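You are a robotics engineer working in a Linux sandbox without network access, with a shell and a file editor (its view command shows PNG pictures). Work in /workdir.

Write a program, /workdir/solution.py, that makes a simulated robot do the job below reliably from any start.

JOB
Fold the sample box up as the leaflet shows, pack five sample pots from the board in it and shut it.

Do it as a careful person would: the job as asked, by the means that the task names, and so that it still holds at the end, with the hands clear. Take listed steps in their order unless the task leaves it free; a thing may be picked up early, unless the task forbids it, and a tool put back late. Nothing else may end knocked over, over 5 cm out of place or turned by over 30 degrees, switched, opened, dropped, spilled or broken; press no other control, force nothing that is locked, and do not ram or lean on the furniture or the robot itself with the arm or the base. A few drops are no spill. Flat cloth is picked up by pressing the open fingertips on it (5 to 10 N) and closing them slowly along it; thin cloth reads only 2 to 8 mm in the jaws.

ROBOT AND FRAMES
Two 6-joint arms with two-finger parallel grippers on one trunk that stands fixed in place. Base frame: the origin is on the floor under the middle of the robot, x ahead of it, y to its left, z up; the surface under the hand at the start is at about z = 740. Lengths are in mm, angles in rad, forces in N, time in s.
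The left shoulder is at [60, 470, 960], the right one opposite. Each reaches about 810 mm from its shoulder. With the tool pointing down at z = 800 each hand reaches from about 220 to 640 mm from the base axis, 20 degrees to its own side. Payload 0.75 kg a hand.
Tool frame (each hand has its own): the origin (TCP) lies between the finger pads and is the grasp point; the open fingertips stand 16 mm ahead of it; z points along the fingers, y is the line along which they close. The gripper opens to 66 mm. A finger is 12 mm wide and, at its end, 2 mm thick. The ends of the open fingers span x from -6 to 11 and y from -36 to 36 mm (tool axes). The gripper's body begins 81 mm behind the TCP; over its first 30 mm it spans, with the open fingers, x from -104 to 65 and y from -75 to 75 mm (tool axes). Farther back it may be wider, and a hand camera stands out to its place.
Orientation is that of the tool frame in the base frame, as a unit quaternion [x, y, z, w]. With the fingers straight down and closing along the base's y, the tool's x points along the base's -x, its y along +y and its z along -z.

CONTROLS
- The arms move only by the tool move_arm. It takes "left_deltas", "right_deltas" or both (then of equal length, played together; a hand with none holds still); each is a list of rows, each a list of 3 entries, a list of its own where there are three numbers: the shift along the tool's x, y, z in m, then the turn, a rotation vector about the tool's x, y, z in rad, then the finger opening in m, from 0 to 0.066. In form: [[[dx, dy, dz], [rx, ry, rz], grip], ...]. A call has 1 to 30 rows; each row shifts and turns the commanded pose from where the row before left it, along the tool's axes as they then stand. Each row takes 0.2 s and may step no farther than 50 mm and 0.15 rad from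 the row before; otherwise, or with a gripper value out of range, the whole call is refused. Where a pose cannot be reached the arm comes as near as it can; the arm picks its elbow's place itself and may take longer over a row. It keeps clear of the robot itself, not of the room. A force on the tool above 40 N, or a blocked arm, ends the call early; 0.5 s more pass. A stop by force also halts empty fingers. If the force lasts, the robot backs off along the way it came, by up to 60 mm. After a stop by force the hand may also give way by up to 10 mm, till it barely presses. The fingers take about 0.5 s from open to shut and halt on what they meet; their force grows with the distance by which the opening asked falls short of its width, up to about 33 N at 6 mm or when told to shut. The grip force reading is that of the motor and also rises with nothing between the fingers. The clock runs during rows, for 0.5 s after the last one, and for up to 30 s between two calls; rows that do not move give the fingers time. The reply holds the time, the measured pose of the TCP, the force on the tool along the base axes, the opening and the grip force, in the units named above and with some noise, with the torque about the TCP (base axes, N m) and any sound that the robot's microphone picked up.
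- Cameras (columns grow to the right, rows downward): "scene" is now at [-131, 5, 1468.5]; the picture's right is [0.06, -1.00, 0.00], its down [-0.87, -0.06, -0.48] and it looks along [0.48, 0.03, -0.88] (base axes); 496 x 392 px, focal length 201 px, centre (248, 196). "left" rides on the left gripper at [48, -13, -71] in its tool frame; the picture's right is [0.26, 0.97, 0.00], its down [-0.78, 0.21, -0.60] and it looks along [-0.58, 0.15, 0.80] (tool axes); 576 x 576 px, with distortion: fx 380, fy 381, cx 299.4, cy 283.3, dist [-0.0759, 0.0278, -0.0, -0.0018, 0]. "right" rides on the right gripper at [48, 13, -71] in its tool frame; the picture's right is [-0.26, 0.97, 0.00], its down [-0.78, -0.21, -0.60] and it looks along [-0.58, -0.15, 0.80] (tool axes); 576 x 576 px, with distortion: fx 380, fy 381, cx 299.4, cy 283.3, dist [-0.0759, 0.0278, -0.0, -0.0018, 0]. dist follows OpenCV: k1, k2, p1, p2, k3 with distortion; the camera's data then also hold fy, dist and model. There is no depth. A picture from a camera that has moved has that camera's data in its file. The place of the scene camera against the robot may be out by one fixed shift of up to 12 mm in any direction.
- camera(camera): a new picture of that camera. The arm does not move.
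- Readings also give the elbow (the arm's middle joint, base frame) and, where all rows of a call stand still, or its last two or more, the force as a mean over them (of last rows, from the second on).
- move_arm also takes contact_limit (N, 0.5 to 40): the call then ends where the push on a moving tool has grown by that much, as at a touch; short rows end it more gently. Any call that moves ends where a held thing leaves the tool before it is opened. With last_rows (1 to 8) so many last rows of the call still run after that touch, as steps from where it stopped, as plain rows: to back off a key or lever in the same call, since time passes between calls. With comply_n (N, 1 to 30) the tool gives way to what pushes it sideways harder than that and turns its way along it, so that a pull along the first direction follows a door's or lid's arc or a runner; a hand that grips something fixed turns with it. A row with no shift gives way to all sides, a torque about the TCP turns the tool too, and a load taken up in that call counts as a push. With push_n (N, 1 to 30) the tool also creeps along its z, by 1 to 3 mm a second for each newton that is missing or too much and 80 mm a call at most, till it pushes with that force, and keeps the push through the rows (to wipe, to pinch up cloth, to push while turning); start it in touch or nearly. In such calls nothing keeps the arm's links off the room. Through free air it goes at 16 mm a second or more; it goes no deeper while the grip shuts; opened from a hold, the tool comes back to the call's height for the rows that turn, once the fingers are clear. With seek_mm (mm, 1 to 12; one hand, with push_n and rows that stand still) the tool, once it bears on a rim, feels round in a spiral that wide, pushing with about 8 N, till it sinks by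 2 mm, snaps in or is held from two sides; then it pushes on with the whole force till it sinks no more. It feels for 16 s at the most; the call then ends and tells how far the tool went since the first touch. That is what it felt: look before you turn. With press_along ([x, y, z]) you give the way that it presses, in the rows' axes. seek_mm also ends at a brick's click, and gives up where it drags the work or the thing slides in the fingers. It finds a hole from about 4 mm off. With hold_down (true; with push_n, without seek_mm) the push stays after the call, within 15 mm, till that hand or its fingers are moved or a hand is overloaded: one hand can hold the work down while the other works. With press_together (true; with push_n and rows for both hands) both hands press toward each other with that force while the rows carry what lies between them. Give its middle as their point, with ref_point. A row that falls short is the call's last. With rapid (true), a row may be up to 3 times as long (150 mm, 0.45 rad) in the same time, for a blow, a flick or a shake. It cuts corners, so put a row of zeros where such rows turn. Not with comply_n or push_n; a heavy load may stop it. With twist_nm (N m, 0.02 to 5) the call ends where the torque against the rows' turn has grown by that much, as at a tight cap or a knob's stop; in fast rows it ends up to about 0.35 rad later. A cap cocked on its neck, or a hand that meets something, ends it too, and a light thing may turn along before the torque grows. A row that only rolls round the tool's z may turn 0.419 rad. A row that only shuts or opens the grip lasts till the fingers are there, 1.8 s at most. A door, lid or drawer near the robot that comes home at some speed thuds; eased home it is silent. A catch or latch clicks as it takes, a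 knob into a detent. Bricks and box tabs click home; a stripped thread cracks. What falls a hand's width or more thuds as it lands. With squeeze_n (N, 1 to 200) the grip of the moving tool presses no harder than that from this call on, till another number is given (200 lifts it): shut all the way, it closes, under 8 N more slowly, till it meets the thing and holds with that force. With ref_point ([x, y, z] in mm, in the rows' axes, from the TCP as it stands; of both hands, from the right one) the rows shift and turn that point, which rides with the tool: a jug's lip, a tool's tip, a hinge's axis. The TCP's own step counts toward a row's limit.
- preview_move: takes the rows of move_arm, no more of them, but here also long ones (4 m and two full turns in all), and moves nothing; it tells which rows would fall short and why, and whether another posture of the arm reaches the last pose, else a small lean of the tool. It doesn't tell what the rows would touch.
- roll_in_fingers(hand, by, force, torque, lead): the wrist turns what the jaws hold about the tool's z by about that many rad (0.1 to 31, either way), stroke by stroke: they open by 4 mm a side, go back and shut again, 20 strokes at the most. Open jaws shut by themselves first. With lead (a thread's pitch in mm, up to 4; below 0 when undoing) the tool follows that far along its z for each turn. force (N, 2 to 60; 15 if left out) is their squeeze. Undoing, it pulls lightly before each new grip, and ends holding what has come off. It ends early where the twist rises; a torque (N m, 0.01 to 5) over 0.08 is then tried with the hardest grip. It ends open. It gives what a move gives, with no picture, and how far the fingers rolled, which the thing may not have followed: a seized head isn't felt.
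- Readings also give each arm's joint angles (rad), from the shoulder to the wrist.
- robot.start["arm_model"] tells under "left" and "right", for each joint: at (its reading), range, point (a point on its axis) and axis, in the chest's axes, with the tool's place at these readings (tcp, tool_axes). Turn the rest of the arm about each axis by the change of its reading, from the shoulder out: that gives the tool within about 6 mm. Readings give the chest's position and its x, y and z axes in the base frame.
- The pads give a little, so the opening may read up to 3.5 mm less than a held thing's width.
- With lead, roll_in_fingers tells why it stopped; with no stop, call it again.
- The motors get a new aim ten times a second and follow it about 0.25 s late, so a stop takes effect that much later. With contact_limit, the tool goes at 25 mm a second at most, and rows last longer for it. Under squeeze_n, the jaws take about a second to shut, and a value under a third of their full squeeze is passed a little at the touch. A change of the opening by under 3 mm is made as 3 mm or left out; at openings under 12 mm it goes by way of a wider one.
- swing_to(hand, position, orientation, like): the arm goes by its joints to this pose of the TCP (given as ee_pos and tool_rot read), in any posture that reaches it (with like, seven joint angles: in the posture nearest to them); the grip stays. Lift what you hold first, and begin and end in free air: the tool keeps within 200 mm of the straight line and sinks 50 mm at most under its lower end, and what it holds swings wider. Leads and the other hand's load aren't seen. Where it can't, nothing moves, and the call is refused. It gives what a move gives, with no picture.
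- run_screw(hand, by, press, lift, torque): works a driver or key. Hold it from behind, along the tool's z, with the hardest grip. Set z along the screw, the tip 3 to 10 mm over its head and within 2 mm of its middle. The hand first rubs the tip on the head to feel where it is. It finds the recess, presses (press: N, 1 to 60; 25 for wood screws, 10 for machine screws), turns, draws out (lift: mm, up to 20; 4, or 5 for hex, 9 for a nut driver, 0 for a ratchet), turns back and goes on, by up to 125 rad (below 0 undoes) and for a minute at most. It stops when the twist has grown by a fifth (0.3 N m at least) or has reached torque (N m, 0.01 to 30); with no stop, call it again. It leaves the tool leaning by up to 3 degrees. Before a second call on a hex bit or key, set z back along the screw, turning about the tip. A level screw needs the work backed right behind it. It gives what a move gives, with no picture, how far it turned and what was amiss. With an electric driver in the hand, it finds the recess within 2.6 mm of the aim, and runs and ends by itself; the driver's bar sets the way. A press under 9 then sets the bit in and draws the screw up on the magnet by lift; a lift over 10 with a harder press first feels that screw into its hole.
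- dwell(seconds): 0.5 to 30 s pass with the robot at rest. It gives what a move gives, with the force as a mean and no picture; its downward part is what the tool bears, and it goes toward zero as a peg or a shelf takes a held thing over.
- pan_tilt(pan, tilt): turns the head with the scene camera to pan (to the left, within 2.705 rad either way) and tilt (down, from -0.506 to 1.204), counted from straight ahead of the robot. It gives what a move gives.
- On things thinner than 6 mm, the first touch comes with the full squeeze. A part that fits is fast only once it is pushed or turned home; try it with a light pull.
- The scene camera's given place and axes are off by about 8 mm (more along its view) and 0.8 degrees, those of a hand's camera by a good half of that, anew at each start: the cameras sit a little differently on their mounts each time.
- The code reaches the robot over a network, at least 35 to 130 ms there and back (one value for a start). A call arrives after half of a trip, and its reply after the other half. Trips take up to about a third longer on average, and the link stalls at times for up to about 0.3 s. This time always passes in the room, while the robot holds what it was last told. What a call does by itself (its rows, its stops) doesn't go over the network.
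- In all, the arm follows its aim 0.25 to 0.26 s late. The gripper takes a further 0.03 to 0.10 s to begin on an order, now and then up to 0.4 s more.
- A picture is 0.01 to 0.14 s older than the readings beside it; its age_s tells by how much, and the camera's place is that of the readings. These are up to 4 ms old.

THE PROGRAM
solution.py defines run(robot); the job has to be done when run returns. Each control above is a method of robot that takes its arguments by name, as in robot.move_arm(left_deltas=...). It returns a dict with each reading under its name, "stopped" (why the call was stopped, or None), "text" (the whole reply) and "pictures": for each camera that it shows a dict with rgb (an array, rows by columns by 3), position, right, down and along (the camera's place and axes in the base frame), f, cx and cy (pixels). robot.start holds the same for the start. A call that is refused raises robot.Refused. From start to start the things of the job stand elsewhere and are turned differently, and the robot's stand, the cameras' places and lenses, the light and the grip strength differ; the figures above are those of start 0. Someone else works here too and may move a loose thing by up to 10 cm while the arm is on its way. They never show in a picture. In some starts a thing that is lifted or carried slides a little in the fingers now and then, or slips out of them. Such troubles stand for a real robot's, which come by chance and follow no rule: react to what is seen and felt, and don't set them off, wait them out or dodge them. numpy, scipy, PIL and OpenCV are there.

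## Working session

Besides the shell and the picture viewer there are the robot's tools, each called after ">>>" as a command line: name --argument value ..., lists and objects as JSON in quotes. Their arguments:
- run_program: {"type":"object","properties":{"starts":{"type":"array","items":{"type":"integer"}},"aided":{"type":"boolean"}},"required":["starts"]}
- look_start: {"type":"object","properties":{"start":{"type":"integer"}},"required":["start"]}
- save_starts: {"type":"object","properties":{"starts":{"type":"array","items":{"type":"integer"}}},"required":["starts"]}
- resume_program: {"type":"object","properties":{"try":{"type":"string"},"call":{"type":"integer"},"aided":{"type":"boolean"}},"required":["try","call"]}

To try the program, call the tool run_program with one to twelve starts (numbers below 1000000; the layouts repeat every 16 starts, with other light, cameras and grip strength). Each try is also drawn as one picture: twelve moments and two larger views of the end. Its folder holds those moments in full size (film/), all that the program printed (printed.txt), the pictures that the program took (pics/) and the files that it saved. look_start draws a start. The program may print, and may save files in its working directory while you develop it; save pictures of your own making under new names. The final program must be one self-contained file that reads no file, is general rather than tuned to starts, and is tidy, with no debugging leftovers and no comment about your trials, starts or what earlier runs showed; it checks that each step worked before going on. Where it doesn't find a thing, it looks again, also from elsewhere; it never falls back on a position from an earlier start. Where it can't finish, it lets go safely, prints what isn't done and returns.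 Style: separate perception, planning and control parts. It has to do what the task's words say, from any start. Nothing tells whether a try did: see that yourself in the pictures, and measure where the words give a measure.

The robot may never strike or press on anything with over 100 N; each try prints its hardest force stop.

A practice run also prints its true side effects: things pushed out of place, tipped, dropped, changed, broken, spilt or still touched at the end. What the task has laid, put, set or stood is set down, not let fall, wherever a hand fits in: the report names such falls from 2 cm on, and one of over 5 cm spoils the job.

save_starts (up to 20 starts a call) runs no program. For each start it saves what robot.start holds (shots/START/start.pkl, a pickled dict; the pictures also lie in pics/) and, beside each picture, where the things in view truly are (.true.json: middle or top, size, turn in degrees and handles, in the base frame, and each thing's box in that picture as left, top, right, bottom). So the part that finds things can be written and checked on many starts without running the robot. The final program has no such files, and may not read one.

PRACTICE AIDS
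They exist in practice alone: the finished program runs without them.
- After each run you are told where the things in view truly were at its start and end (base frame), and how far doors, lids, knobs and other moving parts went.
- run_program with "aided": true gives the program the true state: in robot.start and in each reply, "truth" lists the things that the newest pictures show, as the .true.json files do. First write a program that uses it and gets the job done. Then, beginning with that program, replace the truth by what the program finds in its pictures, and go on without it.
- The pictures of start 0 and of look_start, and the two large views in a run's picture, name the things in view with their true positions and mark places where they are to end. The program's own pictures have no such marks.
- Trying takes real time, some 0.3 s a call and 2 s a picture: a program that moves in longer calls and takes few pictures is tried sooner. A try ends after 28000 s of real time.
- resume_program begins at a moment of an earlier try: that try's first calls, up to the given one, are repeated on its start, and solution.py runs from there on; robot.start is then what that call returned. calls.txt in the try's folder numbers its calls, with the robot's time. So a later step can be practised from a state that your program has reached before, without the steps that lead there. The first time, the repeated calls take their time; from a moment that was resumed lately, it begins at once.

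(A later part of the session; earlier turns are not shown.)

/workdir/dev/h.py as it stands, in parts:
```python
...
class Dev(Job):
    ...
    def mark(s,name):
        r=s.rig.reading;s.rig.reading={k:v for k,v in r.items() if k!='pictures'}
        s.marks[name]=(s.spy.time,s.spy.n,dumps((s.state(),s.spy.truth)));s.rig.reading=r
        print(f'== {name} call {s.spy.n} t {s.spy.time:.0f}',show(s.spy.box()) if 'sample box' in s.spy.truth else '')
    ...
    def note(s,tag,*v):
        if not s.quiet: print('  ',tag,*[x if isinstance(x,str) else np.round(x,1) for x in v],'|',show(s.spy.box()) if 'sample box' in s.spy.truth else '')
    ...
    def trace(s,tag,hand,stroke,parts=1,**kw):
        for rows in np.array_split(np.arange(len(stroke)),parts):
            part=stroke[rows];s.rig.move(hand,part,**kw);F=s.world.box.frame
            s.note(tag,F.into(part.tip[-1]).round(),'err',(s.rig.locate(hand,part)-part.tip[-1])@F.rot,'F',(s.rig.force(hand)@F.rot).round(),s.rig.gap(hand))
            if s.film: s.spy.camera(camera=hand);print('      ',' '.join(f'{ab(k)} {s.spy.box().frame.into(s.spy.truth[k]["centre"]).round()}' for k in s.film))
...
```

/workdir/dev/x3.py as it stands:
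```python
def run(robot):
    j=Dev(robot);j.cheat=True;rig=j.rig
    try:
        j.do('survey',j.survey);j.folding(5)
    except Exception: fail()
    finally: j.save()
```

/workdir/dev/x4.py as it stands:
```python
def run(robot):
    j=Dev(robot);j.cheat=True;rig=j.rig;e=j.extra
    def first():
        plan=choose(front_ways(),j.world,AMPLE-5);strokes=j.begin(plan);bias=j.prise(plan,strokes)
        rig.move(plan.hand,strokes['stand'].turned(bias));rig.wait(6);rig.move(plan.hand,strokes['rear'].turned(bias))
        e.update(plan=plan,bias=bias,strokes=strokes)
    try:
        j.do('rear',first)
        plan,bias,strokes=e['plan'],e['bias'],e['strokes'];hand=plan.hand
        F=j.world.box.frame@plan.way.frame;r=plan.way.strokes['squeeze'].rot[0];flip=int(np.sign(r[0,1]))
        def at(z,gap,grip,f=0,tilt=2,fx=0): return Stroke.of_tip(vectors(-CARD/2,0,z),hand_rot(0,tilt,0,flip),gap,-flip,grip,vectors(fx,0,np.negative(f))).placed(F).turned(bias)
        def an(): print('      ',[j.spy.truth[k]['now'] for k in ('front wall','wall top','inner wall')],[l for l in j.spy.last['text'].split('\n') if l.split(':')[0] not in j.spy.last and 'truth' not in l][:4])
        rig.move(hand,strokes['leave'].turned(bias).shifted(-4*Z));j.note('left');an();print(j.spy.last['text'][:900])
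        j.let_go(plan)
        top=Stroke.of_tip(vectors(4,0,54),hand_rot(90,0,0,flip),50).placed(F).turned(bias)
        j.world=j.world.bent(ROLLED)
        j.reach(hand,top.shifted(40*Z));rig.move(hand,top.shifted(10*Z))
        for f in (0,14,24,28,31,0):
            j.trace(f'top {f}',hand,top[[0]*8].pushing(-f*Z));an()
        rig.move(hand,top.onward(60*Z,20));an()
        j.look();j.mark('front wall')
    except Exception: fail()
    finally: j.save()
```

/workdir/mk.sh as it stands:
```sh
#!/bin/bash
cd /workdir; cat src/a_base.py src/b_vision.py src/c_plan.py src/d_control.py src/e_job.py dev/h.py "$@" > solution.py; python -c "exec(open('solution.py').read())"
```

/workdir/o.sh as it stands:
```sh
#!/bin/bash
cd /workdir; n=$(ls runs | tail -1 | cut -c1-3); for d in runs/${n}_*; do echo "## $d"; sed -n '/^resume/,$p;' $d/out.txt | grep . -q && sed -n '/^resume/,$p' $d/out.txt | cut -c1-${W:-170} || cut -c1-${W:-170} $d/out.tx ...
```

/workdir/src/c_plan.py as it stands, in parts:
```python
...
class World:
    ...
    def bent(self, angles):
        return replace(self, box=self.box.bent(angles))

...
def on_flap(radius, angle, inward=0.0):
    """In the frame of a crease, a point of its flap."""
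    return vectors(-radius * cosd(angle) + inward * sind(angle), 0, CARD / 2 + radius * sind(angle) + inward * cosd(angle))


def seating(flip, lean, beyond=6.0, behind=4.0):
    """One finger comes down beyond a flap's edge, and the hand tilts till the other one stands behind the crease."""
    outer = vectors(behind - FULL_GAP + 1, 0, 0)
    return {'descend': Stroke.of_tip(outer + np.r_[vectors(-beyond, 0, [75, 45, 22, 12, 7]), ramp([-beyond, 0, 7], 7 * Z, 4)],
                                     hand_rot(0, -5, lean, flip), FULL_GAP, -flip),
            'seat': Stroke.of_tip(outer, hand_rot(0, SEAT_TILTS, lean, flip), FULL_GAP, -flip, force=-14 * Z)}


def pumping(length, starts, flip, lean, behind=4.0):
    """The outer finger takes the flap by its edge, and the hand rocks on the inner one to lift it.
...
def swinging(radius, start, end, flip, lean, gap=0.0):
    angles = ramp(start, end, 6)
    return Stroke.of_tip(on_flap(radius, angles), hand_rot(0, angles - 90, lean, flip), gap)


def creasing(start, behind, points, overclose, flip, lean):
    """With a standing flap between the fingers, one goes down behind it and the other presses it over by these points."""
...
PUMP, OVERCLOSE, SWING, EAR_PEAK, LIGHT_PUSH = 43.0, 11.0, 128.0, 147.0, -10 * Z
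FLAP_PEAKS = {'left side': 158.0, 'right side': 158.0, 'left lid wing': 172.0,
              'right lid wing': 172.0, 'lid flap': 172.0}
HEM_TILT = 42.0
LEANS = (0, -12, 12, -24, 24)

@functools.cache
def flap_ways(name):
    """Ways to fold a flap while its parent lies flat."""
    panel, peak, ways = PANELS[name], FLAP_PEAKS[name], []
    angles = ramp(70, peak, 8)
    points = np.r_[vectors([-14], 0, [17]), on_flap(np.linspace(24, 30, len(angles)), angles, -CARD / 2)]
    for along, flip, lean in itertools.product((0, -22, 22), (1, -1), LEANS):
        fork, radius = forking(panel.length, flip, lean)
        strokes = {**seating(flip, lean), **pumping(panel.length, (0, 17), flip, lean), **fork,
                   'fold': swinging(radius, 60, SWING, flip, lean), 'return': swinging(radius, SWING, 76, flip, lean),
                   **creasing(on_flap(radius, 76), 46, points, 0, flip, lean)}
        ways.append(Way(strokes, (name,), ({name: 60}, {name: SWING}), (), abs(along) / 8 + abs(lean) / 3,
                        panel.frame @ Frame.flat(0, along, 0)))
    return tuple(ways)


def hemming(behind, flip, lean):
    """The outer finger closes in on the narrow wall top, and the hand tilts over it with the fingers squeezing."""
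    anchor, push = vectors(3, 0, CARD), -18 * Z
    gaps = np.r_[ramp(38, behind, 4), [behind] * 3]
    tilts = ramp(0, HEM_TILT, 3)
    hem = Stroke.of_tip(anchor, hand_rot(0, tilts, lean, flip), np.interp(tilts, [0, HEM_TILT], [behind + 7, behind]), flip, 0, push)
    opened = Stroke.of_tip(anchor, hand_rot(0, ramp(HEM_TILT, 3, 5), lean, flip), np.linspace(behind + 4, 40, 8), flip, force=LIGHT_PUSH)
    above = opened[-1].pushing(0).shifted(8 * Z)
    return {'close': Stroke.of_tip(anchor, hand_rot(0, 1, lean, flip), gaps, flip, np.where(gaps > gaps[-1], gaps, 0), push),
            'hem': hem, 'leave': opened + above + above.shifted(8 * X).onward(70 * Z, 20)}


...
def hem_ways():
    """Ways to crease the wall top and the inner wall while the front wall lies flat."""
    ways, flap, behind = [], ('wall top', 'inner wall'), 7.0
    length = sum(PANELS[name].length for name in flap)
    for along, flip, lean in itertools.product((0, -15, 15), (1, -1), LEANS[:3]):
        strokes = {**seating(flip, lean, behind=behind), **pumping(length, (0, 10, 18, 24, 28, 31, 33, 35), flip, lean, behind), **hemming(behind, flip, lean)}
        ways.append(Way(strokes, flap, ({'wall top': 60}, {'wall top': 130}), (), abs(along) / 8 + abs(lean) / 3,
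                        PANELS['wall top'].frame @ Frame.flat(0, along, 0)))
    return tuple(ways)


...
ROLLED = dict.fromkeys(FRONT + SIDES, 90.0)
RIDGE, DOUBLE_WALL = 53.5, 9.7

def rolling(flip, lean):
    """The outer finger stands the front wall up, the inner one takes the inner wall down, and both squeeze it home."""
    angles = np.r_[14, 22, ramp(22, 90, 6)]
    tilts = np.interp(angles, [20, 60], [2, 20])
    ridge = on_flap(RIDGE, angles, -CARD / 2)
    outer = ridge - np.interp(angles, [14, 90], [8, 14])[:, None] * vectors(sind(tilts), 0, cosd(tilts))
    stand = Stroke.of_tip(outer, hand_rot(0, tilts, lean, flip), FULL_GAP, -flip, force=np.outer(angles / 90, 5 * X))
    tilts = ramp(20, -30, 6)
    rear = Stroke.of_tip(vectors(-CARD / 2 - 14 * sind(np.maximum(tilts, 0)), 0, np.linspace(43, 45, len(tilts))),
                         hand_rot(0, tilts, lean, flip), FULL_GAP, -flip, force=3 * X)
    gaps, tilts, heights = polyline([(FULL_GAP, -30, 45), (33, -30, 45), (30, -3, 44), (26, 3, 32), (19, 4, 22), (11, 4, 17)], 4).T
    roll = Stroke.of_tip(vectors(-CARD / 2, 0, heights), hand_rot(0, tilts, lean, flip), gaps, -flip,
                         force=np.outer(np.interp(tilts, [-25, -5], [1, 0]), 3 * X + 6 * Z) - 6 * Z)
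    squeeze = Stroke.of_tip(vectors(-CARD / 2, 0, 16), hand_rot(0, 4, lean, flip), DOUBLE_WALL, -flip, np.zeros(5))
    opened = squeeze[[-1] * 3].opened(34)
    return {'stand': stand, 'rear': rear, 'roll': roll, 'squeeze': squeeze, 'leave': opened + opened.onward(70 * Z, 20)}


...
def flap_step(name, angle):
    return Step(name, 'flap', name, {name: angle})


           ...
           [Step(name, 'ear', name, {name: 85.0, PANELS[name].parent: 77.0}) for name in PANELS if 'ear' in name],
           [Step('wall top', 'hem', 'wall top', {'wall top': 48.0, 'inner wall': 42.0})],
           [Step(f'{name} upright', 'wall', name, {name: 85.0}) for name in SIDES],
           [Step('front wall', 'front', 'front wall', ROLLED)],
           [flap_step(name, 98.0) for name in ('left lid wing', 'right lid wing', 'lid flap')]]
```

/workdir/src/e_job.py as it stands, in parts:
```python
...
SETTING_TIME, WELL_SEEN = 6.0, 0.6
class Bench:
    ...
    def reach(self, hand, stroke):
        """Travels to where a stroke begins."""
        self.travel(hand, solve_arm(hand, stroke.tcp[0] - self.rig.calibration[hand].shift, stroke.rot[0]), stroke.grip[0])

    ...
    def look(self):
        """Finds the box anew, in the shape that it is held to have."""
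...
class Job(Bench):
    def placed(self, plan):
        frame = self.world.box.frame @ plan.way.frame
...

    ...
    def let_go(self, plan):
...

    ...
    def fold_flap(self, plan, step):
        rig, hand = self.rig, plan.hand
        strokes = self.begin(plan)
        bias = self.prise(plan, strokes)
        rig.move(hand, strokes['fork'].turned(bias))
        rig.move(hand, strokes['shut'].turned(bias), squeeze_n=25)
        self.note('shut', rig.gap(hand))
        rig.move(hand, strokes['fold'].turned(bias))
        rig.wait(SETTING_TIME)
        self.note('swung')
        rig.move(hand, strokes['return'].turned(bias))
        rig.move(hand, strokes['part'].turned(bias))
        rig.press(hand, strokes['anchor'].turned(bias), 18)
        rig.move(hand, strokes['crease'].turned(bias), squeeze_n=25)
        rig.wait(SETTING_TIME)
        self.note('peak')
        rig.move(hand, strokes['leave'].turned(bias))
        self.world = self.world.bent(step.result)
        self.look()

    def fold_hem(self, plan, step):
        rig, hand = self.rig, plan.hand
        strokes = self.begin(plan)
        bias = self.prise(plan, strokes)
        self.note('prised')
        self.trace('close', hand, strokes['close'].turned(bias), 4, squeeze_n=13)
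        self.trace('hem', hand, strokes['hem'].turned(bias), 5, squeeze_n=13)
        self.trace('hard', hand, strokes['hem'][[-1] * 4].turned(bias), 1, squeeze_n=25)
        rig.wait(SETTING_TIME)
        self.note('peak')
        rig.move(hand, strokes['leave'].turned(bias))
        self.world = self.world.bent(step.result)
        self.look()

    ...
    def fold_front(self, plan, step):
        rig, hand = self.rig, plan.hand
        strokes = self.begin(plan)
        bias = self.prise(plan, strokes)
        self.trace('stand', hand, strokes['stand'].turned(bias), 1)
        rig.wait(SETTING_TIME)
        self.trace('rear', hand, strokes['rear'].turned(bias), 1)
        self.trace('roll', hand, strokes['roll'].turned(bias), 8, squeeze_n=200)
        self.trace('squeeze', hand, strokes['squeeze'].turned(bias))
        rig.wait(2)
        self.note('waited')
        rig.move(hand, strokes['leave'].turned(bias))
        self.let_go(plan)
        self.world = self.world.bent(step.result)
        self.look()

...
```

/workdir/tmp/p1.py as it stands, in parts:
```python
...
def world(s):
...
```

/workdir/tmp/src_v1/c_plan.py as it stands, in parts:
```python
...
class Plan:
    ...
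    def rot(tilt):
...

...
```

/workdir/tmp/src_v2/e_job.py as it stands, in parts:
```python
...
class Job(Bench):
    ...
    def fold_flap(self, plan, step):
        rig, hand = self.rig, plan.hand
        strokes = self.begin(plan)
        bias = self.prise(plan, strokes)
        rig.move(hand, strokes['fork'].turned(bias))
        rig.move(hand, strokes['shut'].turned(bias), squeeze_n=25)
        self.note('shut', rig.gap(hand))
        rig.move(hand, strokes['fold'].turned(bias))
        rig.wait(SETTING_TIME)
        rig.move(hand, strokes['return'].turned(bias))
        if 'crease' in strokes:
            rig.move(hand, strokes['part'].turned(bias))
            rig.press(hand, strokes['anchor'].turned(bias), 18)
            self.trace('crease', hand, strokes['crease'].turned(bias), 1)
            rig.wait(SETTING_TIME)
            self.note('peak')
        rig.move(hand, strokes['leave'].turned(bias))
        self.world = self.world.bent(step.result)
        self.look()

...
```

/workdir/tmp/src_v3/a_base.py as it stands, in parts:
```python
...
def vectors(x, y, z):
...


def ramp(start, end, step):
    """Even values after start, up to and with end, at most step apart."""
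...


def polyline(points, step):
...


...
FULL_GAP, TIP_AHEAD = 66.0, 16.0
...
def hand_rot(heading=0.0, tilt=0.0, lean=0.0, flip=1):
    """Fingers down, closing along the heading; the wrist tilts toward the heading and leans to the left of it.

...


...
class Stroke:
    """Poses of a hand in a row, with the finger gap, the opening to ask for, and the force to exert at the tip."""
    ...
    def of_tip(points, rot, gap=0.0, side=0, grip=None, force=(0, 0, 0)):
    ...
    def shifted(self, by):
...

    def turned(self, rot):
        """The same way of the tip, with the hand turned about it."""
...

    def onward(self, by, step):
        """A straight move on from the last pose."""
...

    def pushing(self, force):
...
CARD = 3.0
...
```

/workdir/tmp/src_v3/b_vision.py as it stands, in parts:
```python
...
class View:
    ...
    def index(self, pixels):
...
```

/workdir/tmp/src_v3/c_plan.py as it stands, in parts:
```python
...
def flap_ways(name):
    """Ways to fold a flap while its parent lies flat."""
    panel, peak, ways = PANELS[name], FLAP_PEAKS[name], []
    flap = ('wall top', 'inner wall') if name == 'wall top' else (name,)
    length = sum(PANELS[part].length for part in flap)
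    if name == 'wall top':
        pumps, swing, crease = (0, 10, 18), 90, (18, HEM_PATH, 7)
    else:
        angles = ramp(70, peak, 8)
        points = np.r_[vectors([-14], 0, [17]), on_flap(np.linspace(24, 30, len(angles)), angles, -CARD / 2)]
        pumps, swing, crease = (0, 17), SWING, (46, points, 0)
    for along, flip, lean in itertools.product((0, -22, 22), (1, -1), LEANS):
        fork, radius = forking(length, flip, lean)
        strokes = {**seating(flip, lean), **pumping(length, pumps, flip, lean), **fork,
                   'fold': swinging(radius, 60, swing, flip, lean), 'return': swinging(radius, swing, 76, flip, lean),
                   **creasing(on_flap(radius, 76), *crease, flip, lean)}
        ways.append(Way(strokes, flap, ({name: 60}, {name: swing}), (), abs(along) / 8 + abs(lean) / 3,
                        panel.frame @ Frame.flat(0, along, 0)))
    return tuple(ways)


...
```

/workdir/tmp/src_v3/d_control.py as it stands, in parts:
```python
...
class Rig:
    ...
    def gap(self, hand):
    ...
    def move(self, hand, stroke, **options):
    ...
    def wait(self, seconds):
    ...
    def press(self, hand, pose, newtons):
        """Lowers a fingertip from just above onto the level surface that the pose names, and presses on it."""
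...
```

>>> resume_program --try "066_start7" --call 302 --aided true

```text
start 7: the program ran to its end; ended at 790 s after 9 calls; force stops 1, the hardest at 40 N; side effects: sample box roll is still touched; picture: runs/068_start7/film.png
truly, at the start (base frame, mm): sample box middle [404.0, 277.0, 741.0], turned -96.0 degrees; sample pot middle [378.0, 3.0, 761.0], turned -148.0 degrees; sample box inside top [405.0, 277.0, 743.0], turned -96.0 degrees; sample pot middle [453.0, -127.0, 761.0], turned -97.0 degrees; sample pot middle [453.0, -37.0, 761.0], turned -114.0 degrees; sample pot middle [528.0, -77.0, 761.0], turned -80.0 degrees; sample pot middle [378.0, -87.0, 761.0], turned -131.0 degrees; sample box front wall middle [305.0, 288.0, 741.0], turned to -0.0 degrees (shut 90.0, open 0.0); sample box wall top middle [278.0, 291.0, 741.0], turned to -0.0 degrees (shut 90.0, open 0.0); sample box right side middle [389.0, 151.0, 741.0], turned to 0.0 degrees (shut 90.0, open 0.0); sample box inner wall middle [251.0, 294.0, 741.0], turned to -0.0 degrees (shut 90.0, open 0.0); sample box right front ear middle [290.0, 163.0, 741.0], turned to -0.0 degrees (shut 90.0, open 0.0); sample box back wall middle [502.0, 266.0, 741.0], turned to -0.0 degrees (shut 90.0, open 0.0); sample box left side middle [418.0, 402.0, 741.0], turned to 0.0 degrees (shut 90.0, open 0.0); sample box left front ear middle [318.0, 413.0, 741.0], turned to -0.0 degrees (shut 90.0, open 0.0); sample box right back ear middle [487.0, 140.0, 741.0], turned to 0.0 degrees (shut 90.0, open 0.0)
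truly, at the end (base frame, mm): sample box middle [474.0, 350.0, 741.0], turned -165.0 degrees; sample pot middle [378.0, 3.0, 761.0], turned -148.0 degrees; sample box inside top [474.0, 348.0, 743.0], turned -165.0 degrees; sample pot middle [453.0, -127.0, 761.0], turned -97.0 degrees; sample pot middle [453.0, -37.0, 761.0], turned -114.0 degrees; sample pot middle [528.0, -77.0, 761.0], turned -80.0 degrees; sample pot middle [378.0, -87.0, 761.0], turned -131.0 degrees; sample box wall top middle [456.0, 418.0, 792.0], turned to 70.3 degrees (shut 90.0, open 0.0); sample box inner wall middle [457.0, 414.0, 769.0], turned to 107.4 degrees (shut 90.0, open 0.0); sample box front wall middle [455.0, 421.0, 766.0], turned to 89.7 degrees (shut 90.0, open 0.0); sample box right side middle [375.0, 324.0, 766.0], turned to 88.9 degrees (shut 90.0, open 0.0); sample box left side middle [572.0, 375.0, 766.0], turned to 89.2 degrees (shut 90.0, open 0.0); sample box back wall middle [499.0, 254.0, 741.0], turned to 0.0 degrees (shut 90.0, open 0.0); sample box lid middle [522.0, 164.0, 742.0], turned to -0.0 degrees (shut 90.0, open 0.0); sample box right lid wing middle [411.0, 131.0, 741.0], turned to 0.0 degrees (shut 90.0, open 0.0); sample box left lid wing middle [635.0, 190.0, 742.0], turned to 0.3 degrees (shut 90.0, open 0.0)
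truly, parts that move: sample box front wall turns from 90 (shut) to 0 (open) degrees: -0 at the start, -0 to 89.9 on the way, 89.7 at the end; sample box wall top turns from 90 (shut) to 0 (open) degrees: -0 at the start, -0 to 71.6 on the way, 70.3 at the end; sample box right side turns from 90 (shut) to 0 (open) degrees: 0 at the start, 0 to 89.1 on the way, 88.9 at the end; sample box inner wall turns from 90 (shut) to 0 (open) degrees: -0 at the start, -0 to 108.5 on the way, 107.4 at the end; sample box right front ear turns from 90 (shut) to 0 (open) degrees: -0 at the start, -0 to -0 on the way, -0 at the end; sample box back wall turns from 90 (shut) to 0 (open) degrees: -0 at the start, -0 to -0 on the way, 0 at the end; sample box left side turns from 90 (shut) to 0 (open) degrees: 0 at the start, 0 to 89.3 on the way, 89.2 at the end; sample box left front ear turns from 90 (shut) to 0 (open) degrees: -0 at the start, -0 to -0 on the way, -0 at the end
Traceback (most recent call last): | File "solution.py", line 2032, in run | File "solution.py", line 1987, in trace | File "solution.py", line 1633, in move | <run_path>.Trouble: the left hand was stopped: stopped in row 6 (left hand): the force on the tool passed its limit at 40 N (the readings are from after the stop); the commanded pose is now the measured one
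```

```bash
cd /workdir; X="plan" W=300 ./o.sh; ls runs/068_start7/pics | tail; grep -i "click\|sound" runs/06[6-8]_start7/calls.txt | head
```

```text
## runs/068_start7
resume squeezed 767.4 767.4
   left | 474,350,-165 RS:89 RFE:89 RBE:83 FW:90 WT:70 IW:108 LS:89 LFE:89 LBE:87
       [89.7, 69.9, 108.4] []
time: 769.4
left_ee_pos: [453.9, 418.6, 835.1]
left_tool_rot: [-0.123, 0.992, 0.033, -0.002]
left_ft_force: [0.1, 0.0, -3.0]
left_torque: [0.0, -0.12, -0.04]
left_finger_gap: 33.6
left_grip_force: 0.0
left_joint angles: [0.161, 0.372, 0.0, 1.857, -0.077, 0.937, 0.454]
left_elbow: [221.9, 443.8, 1218.0]
right_ee_pos: [414.2, 104.4, 755.8]
right_tool_rot: [0.583, 0.77, 0.257, -0.013]
right_ft_force: [-3.0, -5.0, 25.3]
right_torque: [-0.03, 0.01, -0.04]
right_finger_gap: 0.0
right_grip_force: 25.9
right_joint angles: [1.025, 1.119, 0.0, 0.824, -0.038, 0.679, 2.344]
right_elbow: [213.2, -217.0, 1038.1]
left joints allow a turn about the tool's z of: [3.491, -2.618]
chest position: [-0.5, -0.4, 960.1]
chest axes: [[1.0, 0.0, 0.0004], [0.0, 1.0, 0.0002], [-0.0004, -0.0002, 1.0]]
head pan, tilt: [-0.072, 0.956]
   top 0 [  0. -70.  54.] err [1.7 0.2 0.6] F [-0. -1. 13.] 50.9 | 474,350,-165 
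       [89.8, 70.1, 108.0] []
   top 14 [  0. -70.  54.] err [1.6 0.2 0.3] F [ 1. -1. 25.] 50.6 | 474,350,-165 
       [89.7, 70.4, 107.6] []
   top 24 [  0. -70.  54.] err [ 1.7  0.  -0.2] F [-1. -1. 38.] 50.6 | 474,350,-165 
       [89.7, 70.6, 107.2] []
      309 move_arm l [448.5 420.6 809.3] F[-1.  1. 25.] g50.6 8
      310 move_arm l [448.4 420.8 808.8] F[ 1.  1. 38.] g50.6 8
      311 move_arm l [448.4 420.8 809.8] F[-3.  0.  6.] g50.9 8
   STOP 311 move_arm stopped in row 6 (left hand): the force on the tool passed its limit at 40 N (the readings
Traceback (most recent call last):
  File "solution.py", line 2032, in run
    j.trace(f'top {f}',hand,top[[0]*8].pushing(-f*Z));an()
    ~~~~~~~^^^^^^^^^^^^^^^^^^^^^^^^^^^^^^^^^^^^^^^^^^
  File "solution.py", line 1987, in trace
    part=stroke[rows];s.rig.move(hand,part,**kw);F=s.world.box.frame
                      ~~~~~~~~~~^^^^^^^^^^^^^^^^
  File "solution.py", line 1633, in move
    raise Trouble(f'the {hand} hand was stopped: {self.reading["stopped"]}')
<run_path>.Trouble: the left hand was stopped: stopped in row 6 (left hand): the force on the tool passed its limit at 40 N (the readings are from after the stop); the commanded pose is now the measured one

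353_left.json
353_left.png
```

```bash
cd /workdir; python - <<'E'
s=open('dev/x4.py').read()
a=s.index("        rig.move(hand,strokes['leave']");b=s.index("    except Exception")
s=s[:a]+"""        for k in range(3):
            if k:
                j.trace('open',hand,at([9]*4,14,14,0,[6,3,0,-3],0));an()
                j.trace('shut',hand,at([9]*4,10,0,0,-3,0));an()
            j.trace('tilt',hand,at(9,10,0,6,ramp(-3 if k else -1,7,1.5),3));an()
        rig.move(hand,strokes['leave'].turned(bias).shifted(-4*Z));j.note('left');an()
        j.let_go(plan)
        top=Stroke.of_tip(vectors(4,0,53),hand_rot(90,0,0,flip),50).placed(F).turned(bias)
        j.world=j.world.bent(ROLLED)
        j.reach(hand,top.shifted(40*Z));rig.move(hand,top.shifted(10*Z))
        rig.press(hand,top,14);an()
        for f in (20,26,0):
            j.trace(f'top {f}',hand,top[[0]*8].pushing(-f*Z));an()
        rig.move(hand,top.onward(60*Z,20));an()
        j.look();j.mark('front wall')
"""+s[b:]
open('dev/x4.py','w').write(s)
E
./mk.sh dev/x4.py
```

```text
(no output)
```

>>> resume_program --try "066_start7" --call 302 --aided true

```text
start 7: the program ran to its end; ended at 808 s after 20 calls; force stops 0; side effects: none; picture: runs/069_start7/film.png
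truly, at the start (base frame, mm): sample box middle [404.0, 277.0, 741.0], turned -96.0 degrees; sample pot middle [378.0, 3.0, 761.0], turned -148.0 degrees; sample box inside top [405.0, 277.0, 743.0], turned -96.0 degrees; sample pot middle [453.0, -127.0, 761.0], turned -97.0 degrees; sample pot middle [453.0, -37.0, 761.0], turned -114.0 degrees; sample pot middle [528.0, -77.0, 761.0], turned -80.0 degrees; sample pot middle [378.0, -87.0, 761.0], turned -131.0 degrees; sample box front wall middle [305.0, 288.0, 741.0], turned to -0.0 degrees (shut 90.0, open 0.0); sample box wall top middle [278.0, 291.0, 741.0], turned to -0.0 degrees (shut 90.0, open 0.0); sample box right side middle [389.0, 151.0, 741.0], turned to 0.0 degrees (shut 90.0, open 0.0); sample box inner wall middle [251.0, 294.0, 741.0], turned to -0.0 degrees (shut 90.0, open 0.0); sample box right front ear middle [290.0, 163.0, 741.0], turned to -0.0 degrees (shut 90.0, open 0.0); sample box back wall middle [502.0, 266.0, 741.0], turned to -0.0 degrees (shut 90.0, open 0.0); sample box left side middle [418.0, 402.0, 741.0], turned to 0.0 degrees (shut 90.0, open 0.0); sample box left front ear middle [318.0, 413.0, 741.0], turned to -0.0 degrees (shut 90.0, open 0.0); sample box right back ear middle [487.0, 140.0, 741.0], turned to 0.0 degrees (shut 90.0, open 0.0)
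truly, at the end (base frame, mm): sample box middle [474.0, 350.0, 742.0], turned -165.0 degrees; sample pot middle [378.0, 3.0, 761.0], turned -148.0 degrees; sample box inside top [474.0, 348.0, 743.0], turned -165.0 degrees; sample pot middle [453.0, -127.0, 761.0], turned -97.0 degrees; sample pot middle [453.0, -37.0, 761.0], turned -114.0 degrees; sample pot middle [528.0, -77.0, 761.0], turned -80.0 degrees; sample pot middle [378.0, -87.0, 761.0], turned -131.0 degrees; sample box right back ear middle [420.0, 259.0, 766.0], turned to 82.9 degrees (shut 90.0, open 0.0); sample box back wall middle [499.0, 254.0, 742.0], turned to -0.0 degrees (shut 90.0, open 0.0); sample box left back ear middle [564.0, 299.0, 766.0], turned to 86.5 degrees (shut 90.0, open 0.0); sample box lid middle [523.0, 164.0, 742.0], turned to 0.0 degrees (shut 90.0, open 0.0); sample box right side middle [375.0, 324.0, 766.0], turned to 89.3 degrees (shut 90.0, open 0.0); sample box right lid wing middle [412.0, 131.0, 742.0], turned to 0.0 degrees (shut 90.0, open 0.0); sample box wall top middle [455.0, 419.0, 790.0], turned to 90.9 degrees (shut 90.0, open 0.0); sample box left side middle [572.0, 376.0, 766.0], turned to 89.3 degrees (shut 90.0, open 0.0); sample box lid flap middle [545.0, 78.0, 742.0], turned to 0.1 degrees (shut 90.0, open 0.0)
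truly, parts that move: sample box front wall turns from 90 (shut) to 0 (open) degrees: -0 at the start, -0 to 90.5 on the way, 89.4 at the end; sample box wall top turns from 90 (shut) to 0 (open) degrees: -0 at the start, -0 to 90.9 on the way, 90.9 at the end; sample box right side turns from 90 (shut) to 0 (open) degrees: 0 at the start, 0 to 89.3 on the way, 89.3 at the end; sample box inner wall turns from 90 (shut) to 0 (open) degrees: -0 at the start, -0 to 108.5 on the way, 88.3 at the end; sample box right front ear turns from 90 (shut) to 0 (open) degrees: -0 at the start, -0 to -0 on the way, -0 at the end; sample box back wall turns from 90 (shut) to 0 (open) degrees: -0 at the start, -0.8 to -0 on the way, -0 at the end; sample box left side turns from 90 (shut) to 0 (open) degrees: 0 at the start, 0 to 89.3 on the way, 89.3 at the end; sample box left front ear turns from 90 (shut) to 0 (open) degrees: -0 at the start, -0 to -0 on the way, -0 at the end
```

```bash
cd /workdir; X="plan" W=300 ./o.sh; ls runs/069_start7/pics | tail
```

```text
## runs/069_start7
resume squeezed 767.4 767.4
   SOUND 303 ['heard: click, click'] ['heard']
   tilt [  0. -76.   9.] err [ 1.6  1.  -1.2] F [ 3. -3.  7.] 9.0 | 474,350,-165 RS:89 RFE:89 RBE:83 FW:90 WT:80 IW:100 LS:89 LFE:89 LBE:87
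       [90.5, 80.0, 100.5] []
   open [  0. -76.   9.] err [ 1.9 -0.6 -1.4] F [-4.  3. -3.] 14.1 | 474,350,-165 IW:99
       [89.5, 80.3, 98.7] []
   shut [  0. -76.   9.] err [ 2.5  1.7 -0.5] F [-5.  4.  0.] 8.3 | 474,350,-165 
       [89.6, 81.5, 99.0] []
   tilt [  0. -76.   9.] err [ 2.7  0.7 -0.6] F [ 7. -4. 12.] 9.0 | 473,351,-165 WT:84 IW:97
       [90.5, 83.9, 96.7] []
   open [  0. -76.   9.] err [ 1.9 -0.5 -2.2] F [-5.  2. -3.] 14.1 | 473,351,-165 IW:95
       [89.4, 84.0, 95.1] []
   shut [  0. -76.   9.] err [ 2.3  1.1 -1.2] F [-6.  2. -1.] 8.3 | 473,351,-165 
       [89.5, 84.8, 95.7] []
   tilt [  0. -76.   9.] err [ 2.7  0.3 -1.2] F [ 6. -5.  8.] 9.0 | 473,351,-165 WT:87
       [90.5, 86.6, 94.0] []
   left | 473,351,-165 IW:93
       [89.4, 86.3, 92.8] []
       [89.5, 90.2, 88.9] []
   top 20 [  0. -70.  53.] err [ 2.3 -0.3 -0.3] F [ 6. -1. 23.] 50.2 | 472,350,-165 WT:91 IW:88
       [89.5, 90.7, 88.4] []
   top 26 [  0. -70.  53.] err [ 2.  -0.1 -0.5] F [ 7. -2. 31.] 50.2 | 472,350,-165 
       [89.7, 90.9, 88.3] []
   top 0 [  0. -70.  53.] err [0.8 0.3 0.2] F [-0.  1. 10.] 50.6 | 474,350,-165 
       [89.4, 90.9, 88.3] []
       [89.4, 90.9, 88.3] []
   fit 322 l 54 0.77 [-5.2  3.7  0.4] RS:+4
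== front wall call 322 t 808 474,350,-165 
353_left.json
353_left.png
374_left.json
374_left.png
```

```bash
cd /workdir; python - <<'E'
p='src/c_plan.py';s=open(p).read()
a=s.index("def hemming(");b=s.index("@functools.cache\ndef hem_ways")
s=s[:a]+'''def hemming(flip, lean):
    """The fingers close in on the narrow wall top and take it along as the hand tilts, a little farther each time."""
    def anchored(tilts, gaps, grips, newtons):
        return Stroke.of_tip(vectors(3, 0, CARD), hand_rot(0, tilts, lean, flip), gaps, flip, grips, -newtons * Z)

    gaps, opening = np.r_[ramp(38, 7, 4), 7, 7, 7], np.linspace(12, 24, 9)
    above = anchored(-6, 24, 24, 0).shifted(8 * Z)
    return {'close': anchored(1, gaps, np.where(gaps > 7, gaps, 0), 18), 'first hem': anchored(ramp(1, 30, 3), 7, 0, 16),
            'first ease': anchored(np.linspace(30, -6, 9), opening - 3, opening, 10),
            'shut': anchored(-6, [20, 16, 12, 8, 8, 8, 8], [20, 16, 12, 0, 0, 0, 0], 16),
            'hem': anchored(ramp(-6, HEM_TILT, 3), 7, 0, 16),
            'ease': anchored(np.linspace(HEM_TILT, -6, 9), opening - 3, opening, 10),
            'leave': above + above.opened(40).shifted(5 * X).onward(70 * Z, 20)}


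'''+s[b:]
s=s.replace("**hemming(behind, flip, lean)}","**hemming(flip, lean)}").replace("HEM_TILT = 42.0","HEM_TILT = 40.0")
a=s.index("    gaps, tilts, heights = polyline([(FULL_GAP, -30, 45)");b=s.index("@functools.cache\ndef front_ways")
s=s[:a]+'''
    def outside(heights, tilts, gaps, grips, inward, down):
        return Stroke.of_tip(vectors(-CARD / 2, 0, heights), hand_rot(0, tilts, lean, flip), gaps, -flip, grips,
                             vectors(inward, 0, np.negative(down)))

    gaps, tilts, heights, down = polyline([(FULL_GAP, -30, 45, 0), (35, -30, 45, 0), (35, -3, 44, 4), (36, 2, 30, 5), (36, 2, 9, 3)], 4).T
    closing = np.r_[ramp(36, 10, 2), 10, 10, 10]
    opened = outside(12, [4, 2, 0], 34, 34, 0, 0)
    return {'stand': stand, 'rear': rear, 'roll': outside(heights, tilts, gaps, gaps, 3, down),
            'squeeze': outside(9, np.interp(closing, [10, 26], [-1, 2]), closing, np.minimum(closing, 2 * closing - 26), 3, 3),
            'shear': outside(9, np.r_[ramp(-2, 7, 1.5), 7, 7], 10, 0, 3, 6),
            'regrip': outside(9, [6, 3, 0, -3, -3, -3, -3, -3], [14] * 4 + [10] * 4, [14] * 4 + [0] * 4, 0, 0),
            'leave': opened + opened.onward(70 * Z, 20)}


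'''+s[b:]
s=s.replace("{'wall top': 48.0, 'inner wall': 42.0}","{'wall top': 62.0, 'inner wall': 30.0}").replace("RIDGE, DOUBLE_WALL = 53.5, 9.7","RIDGE = 53.5")
# tuck: no over-crease
s=s.replace("""        strokes = {**seating(flip, lean), **pumping(panel.length, (0, 17), flip, lean), **fork,
                   'fold': swinging(radius, 60, SWING, flip, lean), 'return': swinging(radius, SWING, 76, flip, lean),
                   **creasing(on_flap(radius, 76), 46, points, 0, flip, lean)}
""","""        strokes = {**seating(flip, lean), **pumping(panel.length, (0, 17), flip, lean), **fork,
                   'fold': swinging(radius, 60, swing, flip, lean), 'return': swinging(radius, swing, rest_angle(swing), flip, lean)}
        if peak > swing:
            strokes.update(creasing(on_flap(radius, rest_angle(swing)), 46, points, 0, flip, lean))
        else:
            opened = strokes['return'][[-1] * 3].opened(34)
            strokes['leave'] = opened + opened.onward(-60 * opened.rot[0, :, 2], 20)
""").replace("({name: 60}, {name: SWING})","({name: 60}, {name: swing})").replace("    angles = ramp(70, peak, 8)\n","    angles, swing = ramp(70, peak, 8), min(peak, SWING)\n")
s=s.replace("'lid flap': 172.0","'lid flap': 116.0").replace("@functools.cache\ndef flap_ways",'''def rest_angle(peak):
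    """Where a crease springs back to."""
    return 0.65 * (peak - 11)


@functools.cache
def flap_ways''')
s=s.replace("[flap_step(name, 98.0) for name in ('left lid wing', 'right lid wing', 'lid flap')]]","[flap_step('left lid wing', 98.0), flap_step('right lid wing', 98.0), flap_step('lid flap', 66.0)]]")
open(p,'w').write(s)

p='src/e_job.py';s=open(p).read()
a=s.index("        self.note('prised')");b=s.index("        rig.move(hand, strokes['leave'].turned(bias))",a)
s=s[:a]+"""        rig.move(hand, strokes['close'].turned(bias), squeeze_n=13)
        self.note('closed', rig.gap(hand))
        rig.move(hand, strokes['first hem'].turned(bias), squeeze_n=20)
        rig.wait(2)
        self.note('hem', rig.gap(hand))
        rig.move(hand, strokes['first ease'].turned(bias))
        for _ in range(2):
            rig.move(hand, strokes['shut'].turned(bias), squeeze_n=30)
            rig.move(hand, strokes['hem'].turned(bias))
            rig.wait(3)
            self.note('hem', rig.gap(hand))
            rig.move(hand, strokes['ease'].turned(bias))
"""+s[b:]
a=s.index("        self.trace('stand'");b=s.index("        rig.move(hand, strokes['leave'].turned(bias))",a)
s=s[:a]+"""        rig.move(hand, strokes['stand'].turned(bias))
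        rig.wait(SETTING_TIME)
        self.note('stood')
        rig.move(hand, strokes['rear'].turned(bias))
        rig.move(hand, strokes['roll'].turned(bias), squeeze_n=200)
        self.note('rolled')
        rig.move(hand, strokes['squeeze'].turned(bias))
        self.note('squeezed', rig.gap(hand))
        for _ in range(4):
            rig.move(hand, strokes['shear'].turned(bias))
            self.note('sheared', rig.gap(hand))
            rig.move(hand, strokes['regrip'].turned(bias))
"""+s[b:]
s=s.replace("""        rig.move(hand, strokes['part'].turned(bias))
        rig.press(hand, strokes['anchor'].turned(bias), 18)
        rig.move(hand, strokes['crease'].turned(bias), squeeze_n=25)
        rig.wait(SETTING_TIME)
        self.note('peak')
""","""        if 'crease' in strokes:
            rig.move(hand, strokes['part'].turned(bias))
            rig.press(hand, strokes['anchor'].turned(bias), 18)
            rig.move(hand, strokes['crease'].turned(bias), squeeze_n=25)
            rig.wait(SETTING_TIME)
            self.note('peak')
""")
open(p,'w').write(s)
E
sed -i 's/folding(5)/folding(6)/' dev/x3.py; ./mk.sh dev/x3.py
```

```text
(no output)
```

>>> resume_program --try "069_start7" --call 322 --aided true

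```text
start 7: the program ran to its end; ended at 823 s after 6 calls; force stops 1, the hardest at 43 N; side effects: none; picture: runs/070_start7/film.png
truly, at the start (base frame, mm): sample box middle [404.0, 277.0, 741.0], turned -96.0 degrees; sample pot middle [378.0, 3.0, 761.0], turned -148.0 degrees; sample box inside top [405.0, 277.0, 743.0], turned -96.0 degrees; sample pot middle [453.0, -127.0, 761.0], turned -97.0 degrees; sample pot middle [453.0, -37.0, 761.0], turned -114.0 degrees; sample pot middle [528.0, -77.0, 761.0], turned -80.0 degrees; sample pot middle [378.0, -87.0, 761.0], turned -131.0 degrees; sample box front wall middle [305.0, 288.0, 741.0], turned to -0.0 degrees (shut 90.0, open 0.0); sample box wall top middle [278.0, 291.0, 741.0], turned to -0.0 degrees (shut 90.0, open 0.0); sample box right side middle [389.0, 151.0, 741.0], turned to 0.0 degrees (shut 90.0, open 0.0); sample box inner wall middle [251.0, 294.0, 741.0], turned to -0.0 degrees (shut 90.0, open 0.0); sample box right front ear middle [290.0, 163.0, 741.0], turned to -0.0 degrees (shut 90.0, open 0.0); sample box back wall middle [502.0, 266.0, 741.0], turned to -0.0 degrees (shut 90.0, open 0.0); sample box left side middle [418.0, 402.0, 741.0], turned to 0.0 degrees (shut 90.0, open 0.0); sample box left front ear middle [318.0, 413.0, 741.0], turned to -0.0 degrees (shut 90.0, open 0.0); sample box right back ear middle [487.0, 140.0, 741.0], turned to 0.0 degrees (shut 90.0, open 0.0)
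truly, at the end (base frame, mm): sample box middle [474.0, 350.0, 742.0], turned -165.0 degrees; sample pot middle [378.0, 3.0, 761.0], turned -148.0 degrees; sample box inside top [474.0, 348.0, 743.0], turned -165.0 degrees; sample pot middle [453.0, -127.0, 761.0], turned -97.0 degrees; sample pot middle [453.0, -37.0, 761.0], turned -114.0 degrees; sample pot middle [528.0, -77.0, 761.0], turned -80.0 degrees; sample pot middle [378.0, -87.0, 761.0], turned -131.0 degrees; sample box right lid wing middle [412.0, 131.0, 742.0], turned to 0.0 degrees (shut 90.0, open 0.0); sample box lid middle [523.0, 164.0, 742.0], turned to 0.0 degrees (shut 90.0, open 0.0); sample box lid flap middle [545.0, 78.0, 742.0], turned to 0.1 degrees (shut 90.0, open 0.0); sample box back wall middle [499.0, 254.0, 742.0], turned to -0.0 degrees (shut 90.0, open 0.0); sample box right side middle [375.0, 324.0, 766.0], turned to 89.3 degrees (shut 90.0, open 0.0); board middle [434.0, -72.0, 744.0], turned -118.0 degrees; sample box left lid wing middle [635.0, 190.0, 742.0], turned to 0.3 degrees (shut 90.0, open 0.0); sample box inner wall middle [456.0, 415.0, 766.0], turned to 88.3 degrees (shut 90.0, open 0.0); sample box wall top middle [455.0, 419.0, 790.0], turned to 90.9 degrees (shut 90.0, open 0.0)
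truly, parts that move: sample box front wall turns from 90 (shut) to 0 (open) degrees: -0 at the start, -0 to 90.5 on the way, 89.4 at the end; sample box wall top turns from 90 (shut) to 0 (open) degrees: -0 at the start, -0 to 90.9 on the way, 90.9 at the end; sample box right side turns from 90 (shut) to 0 (open) degrees: 0 at the start, 0 to 89.3 on the way, 89.3 at the end; sample box inner wall turns from 90 (shut) to 0 (open) degrees: -0 at the start, -0 to 108.5 on the way, 88.3 at the end; sample box right front ear turns from 90 (shut) to 0 (open) degrees: -0 at the start, -0 to -0 on the way, -0 at the end; sample box back wall turns from 90 (shut) to 0 (open) degrees: -0 at the start, -0.8 to -0 on the way, -0 at the end; sample box left side turns from 90 (shut) to 0 (open) degrees: 0 at the start, 0 to 89.3 on the way, 89.3 at the end; sample box left front ear turns from 90 (shut) to 0 (open) degrees: -0 at the start, -0 to -0 on the way, -0 at the end
Traceback (most recent call last): | File "solution.py", line 1788, in prise | File "solution.py", line 1660, in press | File "solution.py", line 1652, in move | <run_path>.Trouble: the left hand was stopped: stopped in row 6 (left hand): the force on the tool passed its limit at 43 N (the readings are from after the stop); the commanded pose is now the measured one
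```

```bash
cd /workdir; ./o.sh
```

```text
## runs/070_start7
resume front wall 807.8 807.9
  plan right lid wing left 11 6.75
   fit 326 l 0 0.84 [-5.3 -0.   0.3] 
      326 camera  0
      327 move_arm l [395.9 125.8 764.3] F[-3.  2.  1.] g65.9 7
      328 move_arm l [394.9 125.5 762. ] F[-1.  1.  8.] g65.9 6
   STOP 328 move_arm stopped in row 6 (left hand): the force on the tool passed its limit at 43 N (the readings
Traceback (most recent call last):
  File "solution.py", line 1788, in prise
    rig.press(hand, seat[0], 14)
    ~~~~~~~~~^^^^^^^^^^^^^^^^^^^
  File "solution.py", line 1660, in press
    self.move(hand, pose[[0] * 3].shifted(vectors(0, 0, [6, 3, 0])) + pose.pushing(-newtons / 2 * Z)
    ~~~~~~~~~^^^^^^^^^^^^^^^^^^^^^^^^^^^^^^^^^^^^^^^^^^^^^^^^^^^^^^^^^^^^^^^^^^^^^^^^^^^^^^^^^^^^^^^
  File "solution.py", line 1652, in move
    raise Trouble(f'the {hand} hand was stopped: {self.reading["stopped"]}')
<run_path>.Trouble: the left hand was stopped: stopped in row 6 (left hand): the force on the tool passed its limit at 43 N (the readings are from after the stop); the co
```

```bash
cd /workdir && ls && wc -l src/*.py dev/*.py && cat mk.sh o.sh
```

```text
cam.py
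dev
edgeres.py
errfit.py
errfit2.py
fing.py
fing2.py
flatfit.py
geo_truth.py
ident.py
ident2.py
ident3.py
ident4.py
kin0.py
lay.py
mk.sh
mm.py
mont.py
mosaic.py
o.sh
pics
rect.py
runs
servo.py
shape.py
shots
solution.py
src
start0
tmp
   423 src/a_base.py
   474 src/b_vision.py
   613 src/c_plan.py
   161 src/d_control.py
   269 src/e_job.py
    56 dev/ab.py
    30 dev/collect.py
    28 dev/e1.py
     9 dev/e10.py
    24 dev/e2.py
    20 dev/e3.py
    26 dev/e4.py
    22 dev/e5.py
    15 dev/e6.py
    19 dev/e7.py
    17 dev/e8.py
    19 dev/e9.py
   104 dev/h.py
   131 dev/lib0.py
   110 dev/lib1.py
    18 dev/x1.py
    36 dev/x2.py
     6 dev/x3.py
    29 dev/x4.py
  2659 total
#!/bin/bash
cd /workdir; cat src/a_base.py src/b_vision.py src/c_plan.py src/d_control.py src/e_job.py dev/h.py "$@" > solution.py; python -c "exec(open('solution.py').read())"
#!/bin/bash
cd /workdir; n=$(ls runs | tail -1 | cut -c1-3); for d in runs/${n}_*; do echo "## $d"; sed -n '/^resume/,$p;' $d/out.txt | grep . -q && sed -n '/^resume/,$p' $d/out.txt | cut -c1-${W:-170} || cut -c1-${W:-170} $d/out.txt; done | grep -v "${X:-^$}"
```

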